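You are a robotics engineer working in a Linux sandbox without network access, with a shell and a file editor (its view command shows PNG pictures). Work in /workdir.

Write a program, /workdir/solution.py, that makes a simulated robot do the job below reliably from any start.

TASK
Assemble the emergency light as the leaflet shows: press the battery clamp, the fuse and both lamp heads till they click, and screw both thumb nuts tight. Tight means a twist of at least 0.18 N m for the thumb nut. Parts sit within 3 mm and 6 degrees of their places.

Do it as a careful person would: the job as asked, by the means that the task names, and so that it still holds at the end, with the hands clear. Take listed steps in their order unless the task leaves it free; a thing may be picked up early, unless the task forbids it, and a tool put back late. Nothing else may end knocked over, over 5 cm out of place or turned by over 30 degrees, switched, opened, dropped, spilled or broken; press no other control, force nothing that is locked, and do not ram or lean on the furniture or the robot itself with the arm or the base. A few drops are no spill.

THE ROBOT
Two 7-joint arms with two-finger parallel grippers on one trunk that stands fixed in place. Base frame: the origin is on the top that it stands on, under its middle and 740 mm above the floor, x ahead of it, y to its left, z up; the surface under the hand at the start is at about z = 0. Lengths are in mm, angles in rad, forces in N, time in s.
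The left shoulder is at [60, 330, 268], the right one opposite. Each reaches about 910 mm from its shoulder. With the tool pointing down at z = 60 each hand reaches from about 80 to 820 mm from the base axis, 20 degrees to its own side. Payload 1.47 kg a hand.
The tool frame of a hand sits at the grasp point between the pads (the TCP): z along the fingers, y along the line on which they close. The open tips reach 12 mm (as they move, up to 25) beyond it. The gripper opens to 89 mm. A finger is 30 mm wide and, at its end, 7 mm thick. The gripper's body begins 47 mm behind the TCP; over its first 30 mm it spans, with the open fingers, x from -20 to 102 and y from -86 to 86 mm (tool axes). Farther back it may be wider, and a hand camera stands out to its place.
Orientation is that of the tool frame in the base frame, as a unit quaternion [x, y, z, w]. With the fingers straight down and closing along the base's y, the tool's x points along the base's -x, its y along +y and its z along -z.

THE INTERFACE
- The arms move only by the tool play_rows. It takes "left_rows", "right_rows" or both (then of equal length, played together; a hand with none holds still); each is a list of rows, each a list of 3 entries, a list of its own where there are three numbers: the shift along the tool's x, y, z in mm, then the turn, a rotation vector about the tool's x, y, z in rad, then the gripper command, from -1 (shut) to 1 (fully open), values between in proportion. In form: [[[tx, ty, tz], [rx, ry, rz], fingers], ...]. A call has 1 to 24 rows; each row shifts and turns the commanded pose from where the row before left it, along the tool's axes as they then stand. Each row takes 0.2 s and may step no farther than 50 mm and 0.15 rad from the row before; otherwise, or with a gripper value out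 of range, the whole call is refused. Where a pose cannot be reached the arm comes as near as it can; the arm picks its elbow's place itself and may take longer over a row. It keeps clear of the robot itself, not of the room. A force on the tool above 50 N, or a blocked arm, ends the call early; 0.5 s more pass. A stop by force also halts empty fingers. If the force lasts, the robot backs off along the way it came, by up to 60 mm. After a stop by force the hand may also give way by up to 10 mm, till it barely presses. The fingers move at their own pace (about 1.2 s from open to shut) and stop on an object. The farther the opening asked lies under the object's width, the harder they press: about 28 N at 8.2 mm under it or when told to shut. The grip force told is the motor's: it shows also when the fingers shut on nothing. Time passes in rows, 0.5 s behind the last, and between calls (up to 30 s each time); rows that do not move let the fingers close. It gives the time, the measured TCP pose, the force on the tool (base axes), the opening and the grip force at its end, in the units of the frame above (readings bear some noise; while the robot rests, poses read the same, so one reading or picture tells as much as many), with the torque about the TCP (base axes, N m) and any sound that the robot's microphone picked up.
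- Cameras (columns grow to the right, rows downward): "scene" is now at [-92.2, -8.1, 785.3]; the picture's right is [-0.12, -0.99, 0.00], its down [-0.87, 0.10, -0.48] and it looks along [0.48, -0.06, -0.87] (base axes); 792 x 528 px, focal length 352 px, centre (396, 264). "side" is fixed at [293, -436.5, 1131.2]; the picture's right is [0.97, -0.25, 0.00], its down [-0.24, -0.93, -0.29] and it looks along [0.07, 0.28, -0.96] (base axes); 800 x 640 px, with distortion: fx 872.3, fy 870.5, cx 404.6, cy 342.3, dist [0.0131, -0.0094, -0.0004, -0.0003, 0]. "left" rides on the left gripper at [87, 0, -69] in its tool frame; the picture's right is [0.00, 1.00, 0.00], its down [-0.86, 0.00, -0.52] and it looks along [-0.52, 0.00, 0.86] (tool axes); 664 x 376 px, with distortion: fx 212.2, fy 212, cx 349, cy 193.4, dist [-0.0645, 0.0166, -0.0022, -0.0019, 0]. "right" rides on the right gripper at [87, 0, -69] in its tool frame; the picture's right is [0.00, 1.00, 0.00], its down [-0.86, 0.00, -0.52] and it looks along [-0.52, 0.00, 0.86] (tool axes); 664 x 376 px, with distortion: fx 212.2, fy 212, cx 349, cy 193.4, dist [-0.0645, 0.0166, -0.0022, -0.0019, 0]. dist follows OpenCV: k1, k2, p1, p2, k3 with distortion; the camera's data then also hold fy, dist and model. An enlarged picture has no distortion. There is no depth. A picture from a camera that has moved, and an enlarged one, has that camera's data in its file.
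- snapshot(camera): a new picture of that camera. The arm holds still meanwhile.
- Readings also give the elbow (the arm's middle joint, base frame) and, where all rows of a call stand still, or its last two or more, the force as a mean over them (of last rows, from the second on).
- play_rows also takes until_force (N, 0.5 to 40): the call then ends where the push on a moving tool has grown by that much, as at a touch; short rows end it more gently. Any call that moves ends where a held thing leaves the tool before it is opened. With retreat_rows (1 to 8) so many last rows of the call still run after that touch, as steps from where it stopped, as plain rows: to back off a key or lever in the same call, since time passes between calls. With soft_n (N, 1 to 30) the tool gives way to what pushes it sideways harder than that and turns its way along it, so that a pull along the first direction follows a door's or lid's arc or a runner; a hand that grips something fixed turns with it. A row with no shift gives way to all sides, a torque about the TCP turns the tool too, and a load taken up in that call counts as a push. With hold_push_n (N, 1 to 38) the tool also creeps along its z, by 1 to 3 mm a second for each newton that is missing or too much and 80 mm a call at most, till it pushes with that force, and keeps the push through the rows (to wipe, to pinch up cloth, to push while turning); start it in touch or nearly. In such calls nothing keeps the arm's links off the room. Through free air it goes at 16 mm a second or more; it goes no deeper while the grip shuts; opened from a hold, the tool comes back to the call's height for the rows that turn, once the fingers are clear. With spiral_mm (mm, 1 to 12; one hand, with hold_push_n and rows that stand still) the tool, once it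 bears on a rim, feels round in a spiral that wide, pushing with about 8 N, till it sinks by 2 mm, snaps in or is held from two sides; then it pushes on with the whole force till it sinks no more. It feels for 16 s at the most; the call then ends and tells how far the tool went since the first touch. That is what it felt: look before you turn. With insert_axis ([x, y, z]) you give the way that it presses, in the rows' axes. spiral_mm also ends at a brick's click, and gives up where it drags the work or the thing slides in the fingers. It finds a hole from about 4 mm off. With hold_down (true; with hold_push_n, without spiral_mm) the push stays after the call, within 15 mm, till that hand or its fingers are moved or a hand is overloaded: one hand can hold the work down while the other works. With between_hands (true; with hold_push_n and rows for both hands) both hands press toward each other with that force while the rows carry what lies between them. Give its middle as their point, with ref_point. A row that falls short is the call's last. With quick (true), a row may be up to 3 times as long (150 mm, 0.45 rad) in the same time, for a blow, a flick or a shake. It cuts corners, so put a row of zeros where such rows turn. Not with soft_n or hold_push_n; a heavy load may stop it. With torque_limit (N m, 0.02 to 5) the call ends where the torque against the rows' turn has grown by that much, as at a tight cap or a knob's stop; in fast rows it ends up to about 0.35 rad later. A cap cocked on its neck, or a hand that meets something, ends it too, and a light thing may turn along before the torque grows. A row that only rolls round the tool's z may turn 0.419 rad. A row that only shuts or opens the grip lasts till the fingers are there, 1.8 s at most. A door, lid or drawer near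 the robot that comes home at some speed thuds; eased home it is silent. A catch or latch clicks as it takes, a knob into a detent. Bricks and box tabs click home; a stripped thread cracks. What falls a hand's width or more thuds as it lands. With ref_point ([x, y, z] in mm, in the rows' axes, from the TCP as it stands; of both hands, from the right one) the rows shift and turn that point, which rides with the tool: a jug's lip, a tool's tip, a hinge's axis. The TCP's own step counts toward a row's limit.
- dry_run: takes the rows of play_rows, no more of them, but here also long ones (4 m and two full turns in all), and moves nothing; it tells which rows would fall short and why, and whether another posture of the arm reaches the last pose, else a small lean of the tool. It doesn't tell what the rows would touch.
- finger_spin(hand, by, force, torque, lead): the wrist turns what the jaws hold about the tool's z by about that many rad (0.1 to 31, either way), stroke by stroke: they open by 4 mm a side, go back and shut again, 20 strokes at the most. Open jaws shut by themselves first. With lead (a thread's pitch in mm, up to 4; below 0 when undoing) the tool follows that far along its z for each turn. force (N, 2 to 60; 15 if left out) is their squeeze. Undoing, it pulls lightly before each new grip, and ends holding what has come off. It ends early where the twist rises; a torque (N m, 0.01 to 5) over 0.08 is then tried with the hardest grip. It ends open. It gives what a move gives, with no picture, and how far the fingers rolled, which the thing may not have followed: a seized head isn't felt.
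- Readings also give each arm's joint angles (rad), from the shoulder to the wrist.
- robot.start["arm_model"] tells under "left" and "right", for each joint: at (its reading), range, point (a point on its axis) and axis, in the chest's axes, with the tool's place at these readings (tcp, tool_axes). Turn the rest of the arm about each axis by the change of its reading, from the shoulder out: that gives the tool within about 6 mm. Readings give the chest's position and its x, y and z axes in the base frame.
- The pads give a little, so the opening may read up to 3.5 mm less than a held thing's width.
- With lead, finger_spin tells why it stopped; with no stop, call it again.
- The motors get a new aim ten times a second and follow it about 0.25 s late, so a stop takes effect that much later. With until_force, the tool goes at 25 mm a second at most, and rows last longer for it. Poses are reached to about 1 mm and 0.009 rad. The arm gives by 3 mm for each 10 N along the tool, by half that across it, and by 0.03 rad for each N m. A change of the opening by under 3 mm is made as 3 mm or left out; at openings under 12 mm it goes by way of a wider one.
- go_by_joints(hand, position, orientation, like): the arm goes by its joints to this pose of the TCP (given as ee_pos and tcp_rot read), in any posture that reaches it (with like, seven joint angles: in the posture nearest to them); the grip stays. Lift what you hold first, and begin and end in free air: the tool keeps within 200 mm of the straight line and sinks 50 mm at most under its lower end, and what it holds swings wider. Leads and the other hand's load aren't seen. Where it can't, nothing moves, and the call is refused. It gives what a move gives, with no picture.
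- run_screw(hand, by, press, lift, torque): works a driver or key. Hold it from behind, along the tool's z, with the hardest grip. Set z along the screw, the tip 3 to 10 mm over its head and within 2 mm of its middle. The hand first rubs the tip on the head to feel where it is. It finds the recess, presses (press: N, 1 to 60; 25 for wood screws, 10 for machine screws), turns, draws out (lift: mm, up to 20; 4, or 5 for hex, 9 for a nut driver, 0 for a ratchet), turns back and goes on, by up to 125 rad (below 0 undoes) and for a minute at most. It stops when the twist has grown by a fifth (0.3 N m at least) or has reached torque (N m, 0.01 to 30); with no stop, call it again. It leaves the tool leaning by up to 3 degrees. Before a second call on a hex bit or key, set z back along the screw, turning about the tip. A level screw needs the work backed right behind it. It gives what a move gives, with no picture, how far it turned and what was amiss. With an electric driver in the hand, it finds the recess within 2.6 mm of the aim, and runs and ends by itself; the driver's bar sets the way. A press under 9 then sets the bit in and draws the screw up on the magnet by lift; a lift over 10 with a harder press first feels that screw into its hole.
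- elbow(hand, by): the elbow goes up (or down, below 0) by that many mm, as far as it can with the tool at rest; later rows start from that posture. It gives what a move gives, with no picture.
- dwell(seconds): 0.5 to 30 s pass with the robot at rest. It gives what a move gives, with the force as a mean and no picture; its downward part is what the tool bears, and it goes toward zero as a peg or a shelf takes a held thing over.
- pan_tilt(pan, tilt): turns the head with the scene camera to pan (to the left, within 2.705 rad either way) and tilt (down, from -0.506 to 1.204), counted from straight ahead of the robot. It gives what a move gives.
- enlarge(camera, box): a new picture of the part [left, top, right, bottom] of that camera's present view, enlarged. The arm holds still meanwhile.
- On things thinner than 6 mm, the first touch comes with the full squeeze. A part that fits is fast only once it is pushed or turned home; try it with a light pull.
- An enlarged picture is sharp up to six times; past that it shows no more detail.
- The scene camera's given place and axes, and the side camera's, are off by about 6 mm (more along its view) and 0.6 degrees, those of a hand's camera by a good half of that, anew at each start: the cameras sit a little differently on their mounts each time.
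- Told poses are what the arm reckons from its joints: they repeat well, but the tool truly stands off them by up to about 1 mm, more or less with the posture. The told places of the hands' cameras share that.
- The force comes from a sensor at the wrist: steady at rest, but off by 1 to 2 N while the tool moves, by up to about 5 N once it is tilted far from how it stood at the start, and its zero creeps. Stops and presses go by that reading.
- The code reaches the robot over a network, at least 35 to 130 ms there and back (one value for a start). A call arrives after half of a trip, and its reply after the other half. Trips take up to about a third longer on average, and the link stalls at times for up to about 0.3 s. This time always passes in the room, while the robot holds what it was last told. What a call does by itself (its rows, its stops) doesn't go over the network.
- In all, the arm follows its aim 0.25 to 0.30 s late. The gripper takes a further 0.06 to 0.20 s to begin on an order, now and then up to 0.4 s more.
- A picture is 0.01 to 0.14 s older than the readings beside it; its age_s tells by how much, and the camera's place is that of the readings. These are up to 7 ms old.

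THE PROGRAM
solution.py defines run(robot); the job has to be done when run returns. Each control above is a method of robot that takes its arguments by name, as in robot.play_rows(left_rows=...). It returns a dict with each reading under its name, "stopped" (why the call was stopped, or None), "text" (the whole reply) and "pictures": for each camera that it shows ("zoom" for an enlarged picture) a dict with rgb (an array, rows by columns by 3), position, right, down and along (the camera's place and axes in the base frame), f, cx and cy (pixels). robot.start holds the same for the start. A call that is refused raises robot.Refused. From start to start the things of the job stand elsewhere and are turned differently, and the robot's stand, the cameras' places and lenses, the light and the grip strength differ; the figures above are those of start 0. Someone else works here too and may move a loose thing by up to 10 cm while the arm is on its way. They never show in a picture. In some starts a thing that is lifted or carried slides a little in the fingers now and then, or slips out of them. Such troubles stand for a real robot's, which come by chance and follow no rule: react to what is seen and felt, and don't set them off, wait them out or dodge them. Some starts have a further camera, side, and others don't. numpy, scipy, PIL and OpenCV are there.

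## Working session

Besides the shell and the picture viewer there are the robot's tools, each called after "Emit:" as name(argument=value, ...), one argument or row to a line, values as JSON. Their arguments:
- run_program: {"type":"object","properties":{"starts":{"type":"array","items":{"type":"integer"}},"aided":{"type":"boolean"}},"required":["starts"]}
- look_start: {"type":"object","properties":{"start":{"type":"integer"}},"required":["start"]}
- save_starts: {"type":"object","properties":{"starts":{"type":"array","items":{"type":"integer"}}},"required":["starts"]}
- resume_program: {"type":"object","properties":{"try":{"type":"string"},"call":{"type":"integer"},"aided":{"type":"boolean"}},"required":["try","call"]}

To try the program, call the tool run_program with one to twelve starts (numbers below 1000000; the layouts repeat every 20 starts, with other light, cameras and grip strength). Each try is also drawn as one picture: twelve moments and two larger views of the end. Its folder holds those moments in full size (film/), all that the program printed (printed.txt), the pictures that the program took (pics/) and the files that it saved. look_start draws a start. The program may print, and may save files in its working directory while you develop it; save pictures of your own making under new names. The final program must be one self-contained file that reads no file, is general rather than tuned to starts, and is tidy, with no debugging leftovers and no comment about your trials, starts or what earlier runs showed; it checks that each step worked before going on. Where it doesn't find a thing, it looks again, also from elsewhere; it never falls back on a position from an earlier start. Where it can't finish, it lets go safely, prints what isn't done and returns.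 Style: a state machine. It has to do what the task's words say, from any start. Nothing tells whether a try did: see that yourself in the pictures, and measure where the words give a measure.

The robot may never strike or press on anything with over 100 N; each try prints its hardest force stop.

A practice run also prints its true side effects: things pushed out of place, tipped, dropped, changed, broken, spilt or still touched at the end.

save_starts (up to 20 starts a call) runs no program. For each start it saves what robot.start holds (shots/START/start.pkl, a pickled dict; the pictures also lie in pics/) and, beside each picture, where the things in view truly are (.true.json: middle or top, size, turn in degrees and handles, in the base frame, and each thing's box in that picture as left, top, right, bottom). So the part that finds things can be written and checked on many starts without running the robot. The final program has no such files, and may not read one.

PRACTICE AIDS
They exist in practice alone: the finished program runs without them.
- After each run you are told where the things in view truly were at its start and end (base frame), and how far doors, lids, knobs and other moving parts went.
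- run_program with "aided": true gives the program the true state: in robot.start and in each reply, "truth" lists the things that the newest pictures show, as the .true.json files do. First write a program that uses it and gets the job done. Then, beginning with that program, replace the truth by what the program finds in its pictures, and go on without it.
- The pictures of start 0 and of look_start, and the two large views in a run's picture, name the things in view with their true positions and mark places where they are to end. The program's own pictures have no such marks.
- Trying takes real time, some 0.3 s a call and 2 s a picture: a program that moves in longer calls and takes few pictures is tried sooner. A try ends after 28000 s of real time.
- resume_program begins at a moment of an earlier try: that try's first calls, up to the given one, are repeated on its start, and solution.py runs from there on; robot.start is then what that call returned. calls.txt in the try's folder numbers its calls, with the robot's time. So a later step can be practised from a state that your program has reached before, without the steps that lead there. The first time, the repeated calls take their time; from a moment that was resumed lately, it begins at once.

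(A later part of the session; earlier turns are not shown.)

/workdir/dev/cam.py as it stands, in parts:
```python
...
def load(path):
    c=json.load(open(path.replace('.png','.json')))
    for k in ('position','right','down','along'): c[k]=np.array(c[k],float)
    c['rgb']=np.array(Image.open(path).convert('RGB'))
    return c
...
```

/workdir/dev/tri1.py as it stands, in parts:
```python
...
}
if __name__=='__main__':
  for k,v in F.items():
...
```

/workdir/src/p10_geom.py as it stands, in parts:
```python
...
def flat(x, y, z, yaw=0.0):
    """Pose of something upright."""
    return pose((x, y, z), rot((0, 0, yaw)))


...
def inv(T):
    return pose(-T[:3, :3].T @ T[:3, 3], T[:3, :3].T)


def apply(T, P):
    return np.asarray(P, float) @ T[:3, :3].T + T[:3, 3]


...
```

```bash
cd /workdir && sed -n '33,202p' runs/005_start6/printed.txt | sed 's/stops so far: 1, the hardest at 50 N/S1/; s/the commanded pose now lies.*//' | cut -c1-260 | grep -v "go_by_joints\|rows p" ; grep -n "stops so far" runs/005_start6/printed.txt | head -2 | cut -c1-500; ls runs/005_start6 | head -80
```

```text
===== battery
q [ 0.23 -0.08 -0.    2.74 -0.    0.49 -1.34]
part [384.92, -254.96, 3.71] r[0.0012, 0.0029, -1.5716] 1.0 209 1.0
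   #29 t62 r rows{'until_force': 6} p[384.7, -254.6, 50.6] F[-0.2, 0.1, 0.3] M[-0.01, -0.03, 0.01] gap 42.2/0.1 el[89, -323, 564] 
gripped off nominal [-0.77, -0.4, -0.01] r[-0.0043, 0.0028, -0.0014] share 0.89 155
lifted off nominal [-0.85, -0.37, 0.0] r[-0.002, 0.0023, -0.0001] share 0.88 155
carried off nominal [-0.79, -0.41, -0.12] r[-0.0032, -0.0011, 0.0002] share 0.95 155
housing [504.37, 79.34, -0.1] r[-0.0001, 0.0005, -1.6501] 0.97 291
miss [-0.21, 0.05, 19.09] r[-0.0026, 0.0015, -0.003]
   #40 t78 r rows{'until_force': 5} p[508.0, 119.8, 63.0] F[0.0, 0.2, -1.2] M[-0.02, 0.0, 0.0] gap 24.1/28.4 el[231, -166, 449] stopped in row 12 (right hand): the force on the tool changed by as much as was asked; 
contact [0.1, -0.12, 10.29] r[-0.0026, 0.0015, -0.003]
seated off nominal [-1.58, -0.41, 0.6] r[-0.0012, -0.006, 0.0012] share 0.86 156
placed [-41.86, -0.42, 8.15] r[-0.0068, 0.0239, -0.0024] 0.89 housing [504.47, 79.49, 0.02] r[-0.0001, 0.0005, -1.6505] 0.97
===== battery clamp
q [-0.01 -0.07 -0.    2.77 -0.    0.44 -1.58]
part [384.93, -331.84, 4.04] r[-0.0002, 0.0004, -1.5711] 0.91 170 1.0
   #51 t94 r rows{'until_force': 6} p[384.8, -332.2, 40.7] F[0.0, 0.0, 0.1] M[0.0, -0.02, 0.01] gap 51.3/0.0 el[93, -331, 564] 
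gripped off nominal [0.59, -0.23, -0.1] r[0.0016, -0.0048, 0.0066] share 0.96 133
lifted off nominal [0.87, -0.15, -0.28] r[0.0027, -0.0093, 0.0085] share 0.92 133
carried off nominal [0.97, -0.11, -0.85] r[0.0039, -0.0051, 0.0114] share 0.88 133
housing [504.39, 79.53, 0.02] r[0.0001, 0.0007, -1.6501] 0.98 290
miss [-0.12, 0.14, 31.33] r[-0.0015, 0.0035, -0.0014]
   #62 t111 r rows{'until_force': 5} p[508.1, 118.8, 86.7] F[0.0, 0.2, 0.7] M[-0.05, 0.0, 0.0] gap 32.6/27.7 el[224, -171, 459] stopped in row 7 (right hand): the force on the tool changed by as much as was asked; 
contact [-0.54, 0.41, 29.03] r[-0.0015, 0.0035, -0.0014]
   #63 t113 r rows{'hold_push_n': 15} p[509.5, 120.2, 86.8] F[-2.2, -2.9, 14.8] M[-0.21, 0.27, 0.04] gap 32.6/28.4 el[225, -171, 458] 
pushed 15 [-2.21, 1.74, 29.14] r[-0.0002, 0.0078, -0.0014]
   #64 t116 r rows{'hold_push_n': 25} p[510.8, 121.5, 86.1] F[-4.0, -3.6, 23.5] M[-0.28, 0.41, 0.05] gap 32.6/27.9 el[226, -170, 456] 
pushed 25 [-3.56, 2.98, 28.44] r[0.0012, 0.0064, 0.0]
   #65 t118 r rows{'hold_push_n': 36} p[512.4, 123.3, 74.3] F[-5.8, -6.6, 32.8] M[-0.13, 0.59, 0.09] gap 32.6/27.7 el[229, -168, 452] 
pushed 36 [-5.84, 4.47, 16.65] r[0.0022, 0.0164, 0.0014]
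seated off nominal [1.87, -0.12, -2.88] r[0.0148, 0.0293, 0.0079] share 0.34 136
placed [-43.09, 0.55, 21.35] r[-0.0011, -0.0288, 0.0335] 0.95 housing [504.28, 79.53, 0.01] r[0.0002, 0.0007, -1.6502] 0.98
===== charger board
q [ 0.46  0.06 -0.    2.59 -0.    0.48 -1.12]
part [384.94, -164.88, 3.74] r[-0.0022, 0.0027, -1.5713] 0.95 400 1.0
   #76 t134 r rows{'until_force': 6} p[396.7, -164.8, 43.3] F[-0.1, 0.0, 0.0] M[0.0, -0.01, 0.01] gap 36.0/0.0 el[124, -298, 557] 
gripped off nominal [-0.01, -0.31, 0.33] r[-0.0021, -0.0039, -0.0053] share 0.91 248
lifted off nominal [-0.13, -0.34, 0.44] r[-0.0015, -0.0044, -0.0038] share 0.93 248
carried off nominal [-0.49, -0.29, 0.78] r[0.0019, 0.0013, -0.0027] share 0.86 248
housing [504.49, 79.24, -0.01] r[0.0003, 0.0007, -1.6502] 0.98 281
miss [0.37, -0.01, 11.52] r[0.0025, -0.0028, -0.0013]
   #87 t152 r rows{'until_force': 5} p[513.4, 37.9, 51.3] F[-0.2, 0.1, 0.7] M[0.0, 0.06, 0.02] gap 20.7/28.2 el[224, -202, 481] stopped in row 14 (right hand): the force on the tool changed by as much as was asked; 
contact [-0.04, -0.15, -0.44] r[-0.0005, -0.0, -0.0013]
seated off nominal [-0.05, -0.5, 0.4] r[-0.0044, -0.0077, -0.0052] share 0.93 230
placed [40.72, 0.4, 11.92] r[0.0003, -0.0012, -0.0024] 0.88 housing [504.58, 79.6, 0.3] r[0.0002, 0.0008, -1.6504] 0.99
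===== fuse
q [ 0.12 -0.31 -0.    3.01 -0.    0.43 -1.48]
part [310.05, -299.88, 4.07] r[-0.0003, 0.0, -1.5706] 1.0 93 1.0
   #98 t168 r rows{'until_force': 6} p[310.3, -299.8, 38.4] F[-0.2, 0.3, 0.2] M[-0.03, -0.03, 0.01] gap 19.0/0.1 el[22, -337, 563] 
gripped off nominal [-0.12, -0.24, -0.35] r[0.0018, 0.0331, 0.0023] share 1.0 12
lifted off nominal [-0.24, -0.24, -0.13] r[0.0017, 0.0236, 0.0024] share 1.0 12
carried off nominal [0.25, -0.24, -0.38] r[0.0016, 0.0054, 0.0024] share 0.81 12
housing [504.33, 79.48, 0.21] r[0.0002, 0.0009, -1.6504] 0.98 250
miss [0.01, 0.54, 10.18] r[0.0029, -0.0015, 0.0036]
   #109 t184 r rows{'until_force': 5} p[485.6, 39.8, 58.0] F[-0.2, -0.1, 1.1] M[-0.02, 0.04, 0.0] gap 5.1/27.0 el[208, -206, 495] stopped in row 7 (right hand): the force on the tool changed by as much as was asked; 
contact [-0.12, 0.28, 7.08] r[0.0015, -0.0029, 0.0036]
   #110 t186 r rows{'hold_push_n': 15} p[485.9, 40.0, 56.8] F[-6.6, -5.8, 15.6] M[-0.15, 0.21, 0.0] gap 5.1/26.4 el[209, -206, 494] 
pushed 15 [-0.35, 0.56, 5.88] r[0.0015, -0.0029, 0.0036]
   #111 t189 r rows{'hold_push_n': 25} p[486.0, 40.1, 51.6] F[-10.8, -9.2, 24.4] M[-0.14, 0.27, 0.0] gap 5.1/26.5 el[211, -205, 492] heard: snap
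pushed 25 [-0.46, 0.66, 0.68] r[0.0015, -0.0029, 0.0036]
   #112 t191 r rows{'hold_push_n': 36} p[486.1, 40.2, 51.5] F[-14.4, -11.8, 36.1] M[-0.19, 0.4, 0.01] gap 5.1/26.7 el[211, -205, 492] 
pushed 36 [-0.8, 0.79, 0.58] r[0.0027, 0.0042, 0.0036]
seated off nominal [0.1, -0.24, -1.01] r[0.0019, 0.046, 0.0022] share 1.0 12
placed [40.17, -15.5, 19.15] r[0.0013, 0.0007, 0.0] 0.93 housing [504.66, 79.46, 0.19] r[0.0002, 0.0009, -1.6496] 0.64
===== test plunger
q [ 0.01  0.08 -0.    2.49  0.    0.57 -1.56]
part [462.85, -324.41, 5.1] r[-0.0005, 0.0014, -1.5708] 0.95 88 1.0
   #123 t207 r rows{'until_force': 6} p[462.7, -324.1, 63.1] F[-0.1, 0.1, 0.0] M[-0.01, -0.02, 0.01] gap 29.9/0.1 el[136, -328, 556] S1
gripped off nominal [-0.22, -0.4, 0.06] r[-0.0059, 0.0234, 0.0031] share 1.0 39
lifted off nominal [-0.9, -0.42, 0.79] r[-0.0054, 0.0052, 0.0031] share 0.99 39
carried off nominal [-0.67, -0.46, 0.75] r[-0.0055, -0.0082, 0.0031] share 0.92 37
housing [504.71, 79.3, 0.14] r[0.0002, 0.001, -1.6498] 0.99 275
miss [0.44, 0.13, 12.7] r[0.0026, -0.0055, 0.0024]
   #134 t222 r rows{'until_force': 5} p[504.9, 79.9, 84.8] F[-0.1, -0.1, 0.2] M[0.01, 0.01, -0.01] gap 11.9/28.0 el[217, -191, 479] S1 | stopped in row 11 (right hand): the force on the tool changed by as much as was asked; 
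contact [0.37, -0.18, 6.0] r[0.0026, -0.0055, 0.0024]
seated off nominal [-0.52, -0.41, 0.54] r[-0.0052, 0.006, 0.0031] share 1.0 39
placed [-0.77, -0.19, 20.11] r[-0.0012, -0.0024, -0.0] 0.99 housing [504.57, 79.6, 0.04] r[0.0002, 0.001, -1.6498] 1.0
===== cover
q [-0.04 -0.05  0.    2.76 -0.    0.43  0.11]
part [384.91, 340.6, -0.32] r[0.0002, 0.0012, 0.1549] 0.98 455 1.0
   #146 t239 l rows{'until_force': 6} p[385.1, 340.8, 36.1] F[0.2, 0.2, -0.2] M[-0.04, 0.04, 0.01] gap 74.1/0.1 el[98, 331, 563] S1
gripped off nominal [-0.48, -0.14, 0.05] r[-0.0019, -0.0071, -0.0063] share 0.98 178
lifted off nominal [-0.52, -0.14, 0.07] r[-0.0009, -0.006, -0.0048] share 0.94 178
carried off nominal [-0.47, -0.27, -0.01] r[-0.0023, -0.008, -0.0039] share 0.97 178
housing [504.57, 79.6, 0.04] r[0.0002, 0.001, -1.6498] 0.0 0
miss [-0.2, 0.09, 21.06] r[0.0023, 0.0011, -0.0006]
   #157 t258 l rows{'until_force': 5} p[504.6, 79.2, 60.3] F[-0.2, 0.2, 0.4] M[0.17, 0.08, 0.05] gap 56.1/27.8 el[197, 257, 522] S1 | stopped in row 24 (left hand): the force on the tool changed by as much as was asked; 
contact [-0.23, 0.29, -0.34] r[-0.0007, 0.0039, -0.0006]
seated off nominal [-0.48, -0.3, -0.0] r[-0.0034, -0.008, -0.0034] share 0.91 178
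placed [1.09, -0.38, 23.69] r[0.0002, 0.0001, -0.0051] 0.98 housing [504.37, 79.79, -0.01] r[0.0002, 0.001, -1.6472] 0.73
145:   #115 t194 r rows p[484.2, 40.7, 48.2] F[-2.1, -0.6, 1.5] M[0.01, -0.01, 0.0] gap 13.6/0.0 el[211, -204, 492] stops so far: 1, the hardest at 50 N | stopped in row 2 (right hand): the force on the tool passed its limit at 50 N (the readings are from after the stop); the commanded pose is now the measured one
146:   #116 t196 r rows p[484.9, 40.7, 118.5] F[0.1, 0.4, 0.2] M[-0.04, 0.02, 0.0] gap 13.9/0.1 el[190, -223, 513] stops so far: 1, the hardest at 50 N
calls.txt
d001_cal.jpg
d001_cal.pkl
d002_cal.jpg
d002_cal.pkl
d003_survey.jpg
d003_survey.pkl
d004_battery-tray.jpg
d004_battery-tray.pkl
d005_battery-gripped.jpg
d005_battery-gripped.pkl
d006_battery-lifted.jpg
d006_battery-lifted.pkl
d007_battery-carried.jpg
d007_battery-carried.pkl
d008_battery-housing.jpg
d008_battery-housing.pkl
d009_battery-seated.jpg
d009_battery-seated.pkl
d010_battery-placed.jpg
d010_battery-placed.pkl
d011_battery-clamp-tray.jpg
d011_battery-clamp-tray.pkl
d012_battery-clamp-gripped.jpg
d012_battery-clamp-gripped.pkl
d013_battery-clamp-lifted.jpg
d013_battery-clamp-lifted.pkl
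d014_battery-clamp-carried.jpg
d014_battery-clamp-carried.pkl
d015_battery-clamp-housing.jpg
d015_battery-clamp-housing.pkl
d016_battery-clamp-seated.jpg
d016_battery-clamp-seated.pkl
d017_battery-clamp-placed.jpg
d017_battery-clamp-placed.pkl
d018_charger-board-tray.jpg
d018_charger-board-tray.pkl
d019_charger-board-gripped.jpg
d019_charger-board-gripped.pkl
d020_charger-board-lifted.jpg
d020_charger-board-lifted.pkl
d021_charger-board-carried.jpg
d021_charger-board-carried.pkl
d022_charger-board-housing.jpg
d022_charger-board-housing.pkl
d023_charger-board-seated.jpg
d023_charger-board-seated.pkl
d024_charger-board-placed.jpg
d024_charger-board-placed.pkl
d025_fuse-tray.jpg
d025_fuse-tray.pkl
d026_fuse-gripped.jpg
d026_fuse-gripped.pkl
d027_fuse-lifted.jpg
d027_fuse-lifted.pkl
d028_fuse-carried.jpg
d028_fuse-carried.pkl
d029_fuse-housing.jpg
d029_fuse-housing.pkl
d030_fuse-seated.jpg
d030_fuse-seated.pkl
d031_fuse-placed.jpg
d031_fuse-placed.pkl
d032_test-plunger-tray.jpg
d032_test-plunger-tray.pkl
d033_test-plunger-gripped.jpg
d033_test-plunger-gripped.pkl
d034_test-plunger-lifted.jpg
d034_test-plunger-lifted.pkl
d035_test-plunger-carried.jpg
d035_test-plunger-carried.pkl
d036_test-plunger-housing.jpg
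d036_test-plunger-housing.pkl
d037_test-plunger-seated.jpg
d037_test-plunger-seated.pkl
d038_test-plunger-placed.jpg
d038_test-plunger-placed.pkl
d039_cover-tray.jpg
d039_cover-tray.pkl
d040_cover-gripped.jpg
```

View /workdir/start0/pics/000_scene.png

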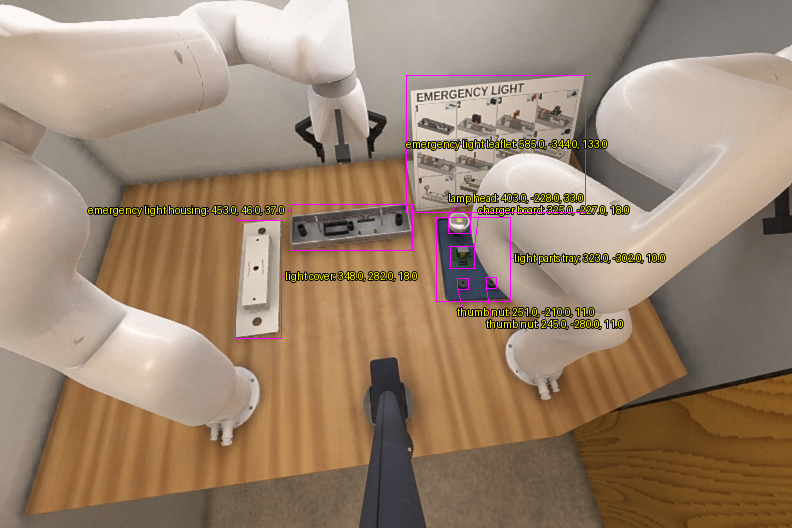

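```bash
cd /workdir && cat dev/lib.py && sed -n '143,147p' runs/005_start6/printed.txt | cut -c1-300; cat > dev/sheet.py <<'E'
import sys,glob
from PIL import Image
out=sys.argv[1]; cols=int(sys.argv[2]); files=sys.argv[3:]
ims=[Image.open(f).convert('RGB') for f in files]
w,h=664,376
if cols>2: w,h=1600//cols,int(1600//cols*376/664)
S=Image.new('RGB',(w*cols,h*((len(ims)+cols-1)//cols)))
for i,im in enumerate(ims): S.paste(im.resize((w,h),Image.LANCZOS),((i%cols)*w,(i//cols)*h))
S.save(out)
E
cd runs/005_start6; python3 ../../dev/sheet.py ../../tmp/s.png 2 d007*.jpg d008*.jpg d009*.jpg d010*.jpg d014*.jpg d016*.jpg d017*.jpg d021*.jpg
```

```text
import glob,os,json,pickle
from PIL import Image
_root=os.path.dirname(os.path.dirname(os.path.abspath(__file__)))
for _f in sorted(glob.glob(_root+'/src/p*.py')):
    exec(compile(open(_f).read(),_f,'exec'))
def loadpic(path):
    c=json.load(open(path.replace('.png','.json')))
    c['rgb']=np.array(Image.open(path).convert('RGB')); return c
def sheet(ims,cols,path):
    h=max(i.shape[0] for i in ims); w=max(i.shape[1] for i in ims)
    rows=(len(ims)+cols-1)//cols
    W=np.zeros((rows*h,cols*w,3),np.uint8)
    for k,i in enumerate(ims): W[(k//cols)*h:(k//cols)*h+i.shape[0],(k%cols)*w:(k%cols)*w+i.shape[1]]=i
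    Image.fromarray(W).save(path)
def overlay(v,items,reach=4,gamma=0.75):
    im=(255*(v.rgb/255.)**gamma).astype(np.uint8).copy()
    for sh,T in items:
        e=v.edges(sh,T); d,s=v.find_edges(e.uv,e.normal,reach)
        for u,dd,ss in zip(e.uv,d,s):
            col=(0,255,0) if (abs(dd)<1.5 and ss>2.5) else (255,0,255)
            cv2.circle(im,(int(u[0]*16),int(u[1]*16)),14,col,-1,cv2.LINE_AA,4)
    return im
seated off nominal [0.1, -0.24, -1.01] r[0.0019, 0.046, 0.0022] share 1.0 12
   #114 t193 r rows p[484.2, 39.8, 51.2] F[-2.5, 0.4, 0.2] M[0.0, 0.03, -0.01] gap 13.6/0.1 el[210, -206, 493] 
   #115 t194 r rows p[484.2, 40.7, 48.2] F[-2.1, -0.6, 1.5] M[0.01, -0.01, 0.0] gap 13.6/0.0 el[211, -204, 492] stops so far: 1, the hardest at 50 N | stopped in row 2 (right hand): the force on the tool passed its limit at 50 N (the readings are from after the stop); the commanded pose is now the m
   #116 t196 r rows p[484.9, 40.7, 118.5] F[0.1, 0.4, 0.2] M[-0.04, 0.02, 0.0] gap 13.9/0.1 el[190, -223, 513] stops so far: 1, the hardest at 50 N
placed [40.17, -15.5, 19.15] r[0.0013, 0.0007, 0.0] 0.93 housing [504.66, 79.46, 0.19] r[0.0002, 0.0009, -1.6496] 0.64
```

View /workdir/tmp/s.png

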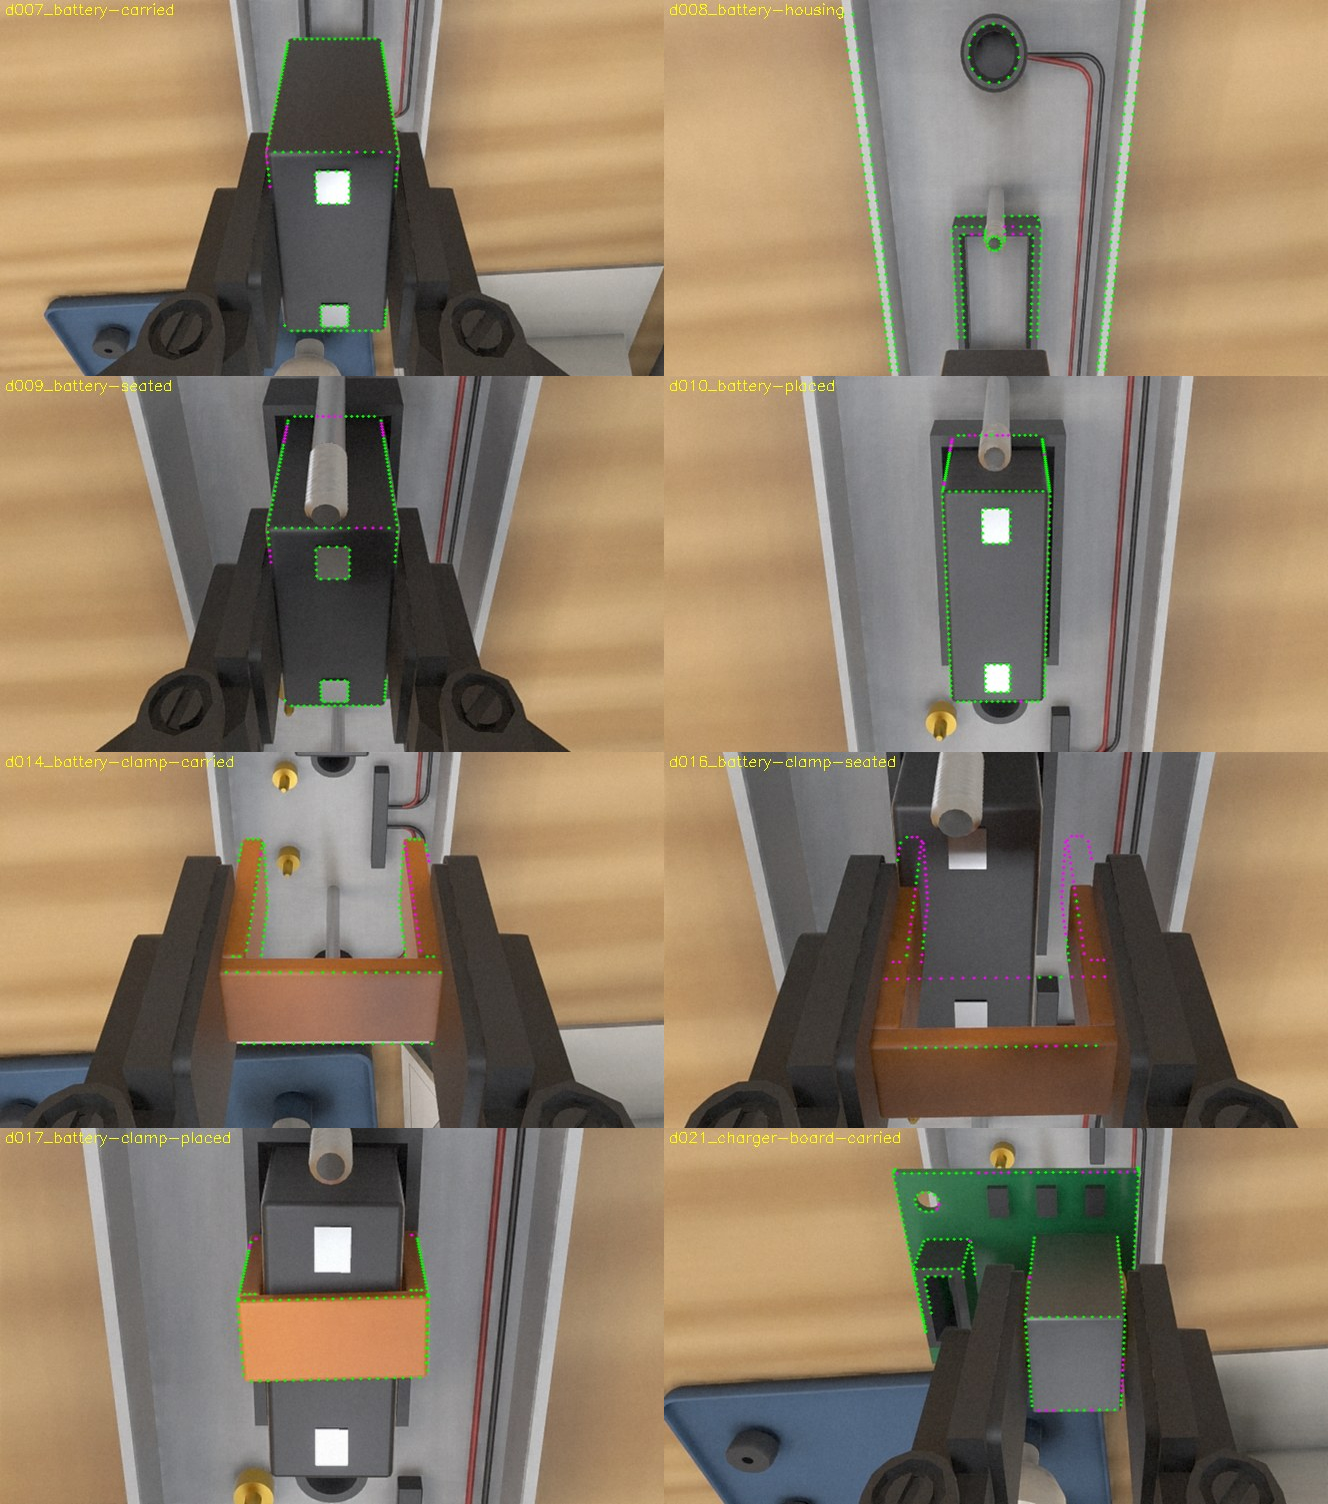

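```bash
cd /workdir && ls shots/6 shots/6/pics; python3 - <<'E'
import json,pickle
t=json.load(open('shots/6/pics/000_scene.true.json'))
print(json.dumps(t)[:1800])
s=pickle.load(open('shots/6/start.pkl','rb')); print([k for k in s]); print(s['arm_model']['right'])
E
head -5 runs/005_start6/calls.txt | cut -c1-400; ls runs/005_start6 | grep -v "^d0"; ls runs/005_start6/pics | head -5
```

```text
shots/6:
pics
start.pkl

shots/6/pics:
000_left.json
000_left.png
000_left.true.json
000_right.json
000_right.png
000_right.true.json
000_scene.json
000_scene.png
000_scene.true.json
000_side.json
000_side.png
000_side.true.json
{"time_s": 0.0, "things": [{"name": "emergency light housing", "centre": [505.0, 79.0, 37.0], "size": [310.0, 90.0, 74.0], "yaw": -94.0, "tilt": 0, "foot_top_z": [0.0, 74.0], "box": [326, 210, 439, 253]}, {"name": "backup battery", "centre": [385.0, -255.0, 26.0], "size": [56.0, 24.0, 44.0], "yaw": -90.0, "tilt": 0, "foot_top_z": [4.0, 48.0], "box": [493, 263, 520, 281]}, {"name": "charger board", "centre": [385.0, -165.0, 18.0], "size": [56.0, 50.0, 28.0], "yaw": -90.0, "tilt": 0, "foot_top_z": [4.0, 32.0], "box": [459, 262, 481, 283]}, {"name": "test plunger", "centre": [463.0, -325.0, 29.0], "size": [12.0, 12.0, 48.0], "yaw": -90.0, "tilt": 0, "foot_top_z": [5.0, 53.0], "box": [526, 242, 534, 253]}, {"name": "light cover", "centre": [385.0, 342.0, 18.0], "size": [317.0, 97.0, 35.0], "yaw": 9.0, "tilt": 0, "foot_top_z": [0.0, 35.0], "box": [258, 216, 305, 319]}, {"name": "battery clamp", "centre": [385.0, -332.0, 20.0], "size": [16.0, 33.0, 32.0], "yaw": -90.0, "tilt": 0, "foot_top_z": [4.0, 36.0], "box": [529, 266, 541, 283]}, {"name": "blade fuse", "centre": [310.0, -300.0, 14.0], "size": [19.0, 5.0, 20.0], "yaw": -90.0, "tilt": 0, "foot_top_z": [4.0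, 25.0], "box": [522, 298, 531, 303]}, {"name": "thumb nut", "centre": [310.0, -155.0, 11.0], "size": [26.0, 26.0, 14.0], "yaw": -90.0, "tilt": 0, "foot_top_z": [4.0, 18.0], "box": [463, 292, 473, 303]}, {"name": "lamp head", "centre": [463.0, -160.0, 33.0], "size": [52.0, 52.0, 57.0], "yaw": -90.0, "tilt": 0, "foot_top_z": [4.0, 61.0], "box": [460, 230, 480, 250]}, {"name": "thumb nut", "centre": [310.0, -225.0, 11.0], "size": [26.0, 26.0, 14.0], "yaw": -90.0, "tilt": 0, "foot_top_z": [4.0, 18.0], "box": [490, 294, 501, 305]}, {"name": "lamp head", "centre": [463.0, -245.0, 33.0], "size": [52.0, 52.0, 57.0], "yaw": -90.
['stopped', 'text', 'time_s', 'left_ee_pos', 'left_tcp_rot', 'left_wrist_force', 'left_moment', 'left_finger_gap', 'left_gripper_force', 'left_joint angles', 'left_elbow', 'right_ee_pos', 'right_tcp_rot', 'right_wrist_force', 'right_moment', 'right_finger_gap', 'right_gripper_force', 'right_joint angles', 'right_elbow', 'chest position', 'chest axes', 'head pan, tilt', 'pictures', 'arm_model']
{'at': [1.0835, -0.5887, -0.42429, 2.141, -0.23108, 1.54811, -2.41222], 'range': [[-3.05433, 3.05433], [-2.02458, 2.05949], [-3.05433, 3.05433], [-0.05236, 3.15905], [-3.05433, 3.05433], [-1.65806, 3.10669], [-3.05433, 3.05433]], 'point': [[60.0, -330.0, 0.0], [60.0, -330.0, 0.0], [-16.2, -473.8, 243.7], [21.5, -448.7, 270.3], [289.9, -232.6, 337.9], [289.9, -232.6, 337.9], [346.6, -182.0, 240.9]], 'axis': [[0.0, 0.0, 1.0], [-0.8836, 0.4682, 0.0], [-0.26, -0.4907, 0.8316], [-0.6449, 0.7292, 0.2286], [0.7453, 0.6663, -0.0228], [-0.6665, 0.7455, -0.0004], [0.0001, -0.0004, -1.0]], 'slides': [False, False, False, False, False, False, False], 'tcp': [346.6, -182.0, 91.1], 'tool_axes': [[-1.0, -0.0001, -0.0001], [-0.0001, 1.0, -0.0004], [0.0001, -0.0004, -1.0]]}
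1 5.4 s go_by_joints
2 11.2 s go_by_joints
3 11.3 s enlarge
4 15.8 s play_rows
5 15.8 s enlarge
calls.txt
film
film.png
pics
printed.txt
solution.py
000_left.json
000_left.png
000_right.json
000_right.png
000_scene.json
```

```bash
cd /workdir && cat > dev/t_reach.py <<'E'
exec(open('dev/lib.py').read().replace('__file__',"'/workdir/dev/lib.py'"))
import glob
def truth(n):
    out={}
    for f in glob.glob('shots/%d/pics/*.true.json'%n):
        for t in json.load(open(f))['things']:
            out.setdefault(t['name'],{})[tuple(t['centre'])]=t
    return {k:list(v.values()) for k,v in out.items()}
if __name__=='__main__':
  for n in range(20):
    t=truth(n); h=t['emergency light housing'][0]; tr=t['light parts tray'][0]; lf=t['emergency light leaflet'][0]
    H=flat(*h['centre'][:2],0,np.radians(h['yaw'])); Tr=flat(*tr['centre'][:2],0,np.radians(tr['yaw']))
    d=lambda p,s:int(np.hypot(p[0]-60,p[1]-330*s))
    lamps=[x['centre'] for x in t.get('lamp head',[])]
    print(n,'R->Lsock',d(apply(H,(-128,0,0)),-1),'R->Lstud',d(apply(H,(-82,0,0)),-1),'L->Rsock',d(apply(H,(128,0,0)),1),'L->lamps',[d(p,1) for p in lamps],'lamps in tray',[apply(inv(Tr),p)[:2].round().tolist() for p in lamps],'leaf',lf['centre'],lf['size'],lf['yaw'],lf['tilt'],'tray',tr['centre'][:2],tr['size'])
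E
python3 dev/t_reach.py
```

```text
0 R->Lsock 639 R->Lstud 603 L->Rsock 569 L->lamps [654, 725] lamps in tray [[-81.0, 73.0], [5.0, 74.0]] leaf [585.0, -344.0, 133.0] [420.0, 193.0, 265.0] -90.0 0 tray [323.0, -302.0] [260.0, 240.0, 19.0]
1 R->Lsock 649 R->Lstud 616 L->Rsock 615 L->lamps [681, 745] lamps in tray [[-80.0, 73.0], [5.0, 72.0]] leaf [630.0, -373.0, 133.0] [420.0, 193.0, 265.0] -91.0 0 tray [369.0, -296.0] [260.0, 240.0, 19.0]
2 R->Lsock 655 R->Lstud 630 L->Rsock 601 L->lamps [639, 707] lamps in tray [[-80.0, 73.0], [5.0, 73.0]] leaf [628.0, -336.0, 133.0] [420.0, 193.0, 265.0] -88.0 0 tray [379.0, -253.0] [260.0, 240.0, 19.0]
3 R->Lsock 699 R->Lstud 661 L->Rsock 570 L->lamps [635, 699] lamps in tray [[-80.0, 74.0], [5.0, 73.0]] leaf [623.0, -314.0, 133.0] [420.0, 193.0, 265.0] -91.0 0 tray [367.0, -245.0] [260.0, 240.0, 19.0]
4 R->Lsock 701 R->Lstud 664 L->Rsock 578 L->lamps [649, 712] lamps in tray [[-81.0, 74.0], [5.0, 73.0]] leaf [634.0, -330.0, 133.0] [420.0, 193.0, 265.0] -90.0 0 tray [372.0, -256.0] [260.0, 240.0, 19.0]
5 R->Lsock 671 R->Lstud 639 L->Rsock 597 L->lamps [640, 706] lamps in tray [[-80.0, 73.0], [5.0, 73.0]] leaf [622.0, -320.0, 133.0] [420.0, 193.0, 265.0] -90.0 0 tray [375.0, -251.0] [260.0, 240.0, 19.0]
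6 R->Lsock 702 R->Lstud 666 L->Rsock 577 L->lamps [634, 702] lamps in tray [[-80.0, 73.0], [5.0, 73.0]] leaf [622.0, -320.0, 133.0] [420.0, 193.0, 265.0] -90.0 0 tray [390.0, -240.0] [260.0, 240.0, 19.0]
7 R->Lsock 631 R->Lstud 595 L->Rsock 625 L->lamps [703, 774] lamps in tray [[-80.0, 74.0], [5.0, 73.0]] leaf [611.0, -447.0, 133.0] [420.0, 193.0, 265.0] -91.0 0 tray [368.0, -336.0] [260.0, 240.0, 19.0]
8 R->Lsock 690 R->Lstud 653 L->Rsock 574 L->lamps [630, 700] lamps in tray [[-81.0, 72.0], [4.0, 73.0]] leaf [628.0, -327.0, 133.0] [420.0, 193.0, 265.0] -91.0 0 tray [376.0, -248.0] [260.0, 240.0, 19.0]
9 R->Lsock 678 R->Lstud 642 L->Rsock 570 L->lamps [634, 702] lamps in tray [[-80.0, 73.0], [5.0, 73.0]] leaf [626.0, -323.0, 133.0] [420.0, 193.0, 265.0] -90.0 0 tray [390.0, -240.0] [260.0, 240.0, 19.0]
10 R->Lsock 668 R->Lstud 632 L->Rsock 606 L->lamps [673, 743] lamps in tray [[-80.0, 73.0], [5.0, 73.0]] leaf [631.0, -389.0, 133.0] [420.0, 193.0, 265.0] -90.0 0 tray [390.0, -290.0] [260.0, 240.0, 19.0]
11 R->Lsock 719 R->Lstud 677 L->Rsock 539 L->lamps [639, 708] lamps in tray [[-80.0, 72.0], [5.0, 73.0]] leaf [622.0, -320.0, 133.0] [420.0, 193.0, 265.0] -90.0 0 tray [389.0, -248.0] [260.0, 240.0, 19.0]
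12 R->Lsock 619 R->Lstud 590 L->Rsock 589 L->lamps [639, 710] lamps in tray [[-80.0, 74.0], [5.0, 73.0]] leaf [581.0, -366.0, 133.0] [420.0, 193.0, 265.0] -89.0 0 tray [322.0, -289.0] [260.0, 240.0, 19.0]
13 R->Lsock 686 R->Lstud 652 L->Rsock 582 L->lamps [632, 703] lamps in tray [[-80.0, 73.0], [5.0, 73.0]] leaf [622.0, -320.0, 133.0] [420.0, 193.0, 265.0] -90.0 0 tray [382.0, -251.0] [260.0, 240.0, 19.0]
14 R->Lsock 715 R->Lstud 675 L->Rsock 559 L->lamps [614, 688] lamps in tray [[-80.0, 73.0], [6.0, 73.0]] leaf [621.0, -321.0, 133.0] [420.0, 193.0, 265.0] -88.0 0 tray [366.0, -247.0] [260.0, 240.0, 19.0]
15 R->Lsock 624 R->Lstud 590 L->Rsock 633 L->lamps [702, 779] lamps in tray [[-80.0, 74.0], [6.0, 73.0]] leaf [622.0, -420.0, 133.0] [420.0, 193.0, 265.0] -90.0 0 tray [369.0, -352.0] [260.0, 240.0, 19.0]
16 R->Lsock 628 R->Lstud 594 L->Rsock 573 L->lamps [636, 710] lamps in tray [[-81.0, 73.0], [4.0, 73.0]] leaf [563.0, -366.0, 133.0] [420.0, 193.0, 265.0] -90.0 0 tray [318.0, -295.0] [260.0, 240.0, 19.0]
17 R->Lsock 696 R->Lstud 662 L->Rsock 577 L->lamps [620, 689] lamps in tray [[-80.0, 74.0], [5.0, 73.0]] leaf [625.0, -306.0, 133.0] [420.0, 193.0, 265.0] -90.0 0 tray [367.0, -240.0] [260.0, 240.0, 19.0]
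18 R->Lsock 689 R->Lstud 656 L->Rsock 577 L->lamps [634, 702] lamps in tray [[-80.0, 73.0], [5.0, 73.0]] leaf [629.0, -324.0, 133.0] [420.0, 193.0, 265.0] -90.0 0 tray [390.0, -240.0] [260.0, 240.0, 19.0]
19 R->Lsock 703 R->Lstud 664 L->Rsock 543 L->lamps [638, 707] lamps in tray [[-81.0, 72.0], [4.0, 73.0]] leaf [629.0, -299.0, 133.0] [420.0, 193.0, 265.0] -89.0 0 tray [387.0, -249.0] [260.0, 240.0, 19.0]
```

```bash
cd /workdir/runs/005_start6; ls d0[4-7]*.jpg | tr '\n' ' '; python3 ../../dev/sheet.py ../../tmp/s.png 2 d028*.jpg d029*.jpg d031*.jpg d035*.jpg d037*.jpg d038*.jpg d042*.jpg d045*.jpg
```

```text
d040_cover-gripped.jpg d041_cover-lifted.jpg d042_cover-carried.jpg d043_cover-housing.jpg d044_cover-seated.jpg d045_cover-placed.jpg d046_thumb-nut-tray.jpg d047_thumb-nut-gripped.jpg d048_thumb-nut-lifted.jpg d049_thumb-nut-carried.jpg d050_thumb-nut-housing.jpg d051_spin.jpg d052_spin.jpg d053_spin.jpg d054_spin.jpg d055_thumb-nut-placed.jpg d056_thumb-nut-tray.jpg d057_thumb-nut-gripped.jpg d058_thumb-nut-lifted.jpg d059_thumb-nut-carried.jpg d060_thumb-nut-housing.jpg d061_spin.jpg d062_spin.jpg d063_thumb-nut-placed.jpg d064_lamp-head-tray.jpg d065_lamp-head-gripped.jpg d066_lamp-head-lifted.jpg d067_lamp-head-carried.jpg d068_lamp-head-housing.jpg d069_lamp-head-seated.jpg d070_lamp-head-placed.jpg d071_lamp-head-tray.jpg d072_lamp-head-gripped.jpg d073_lamp-head-lifted.jpg 
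```

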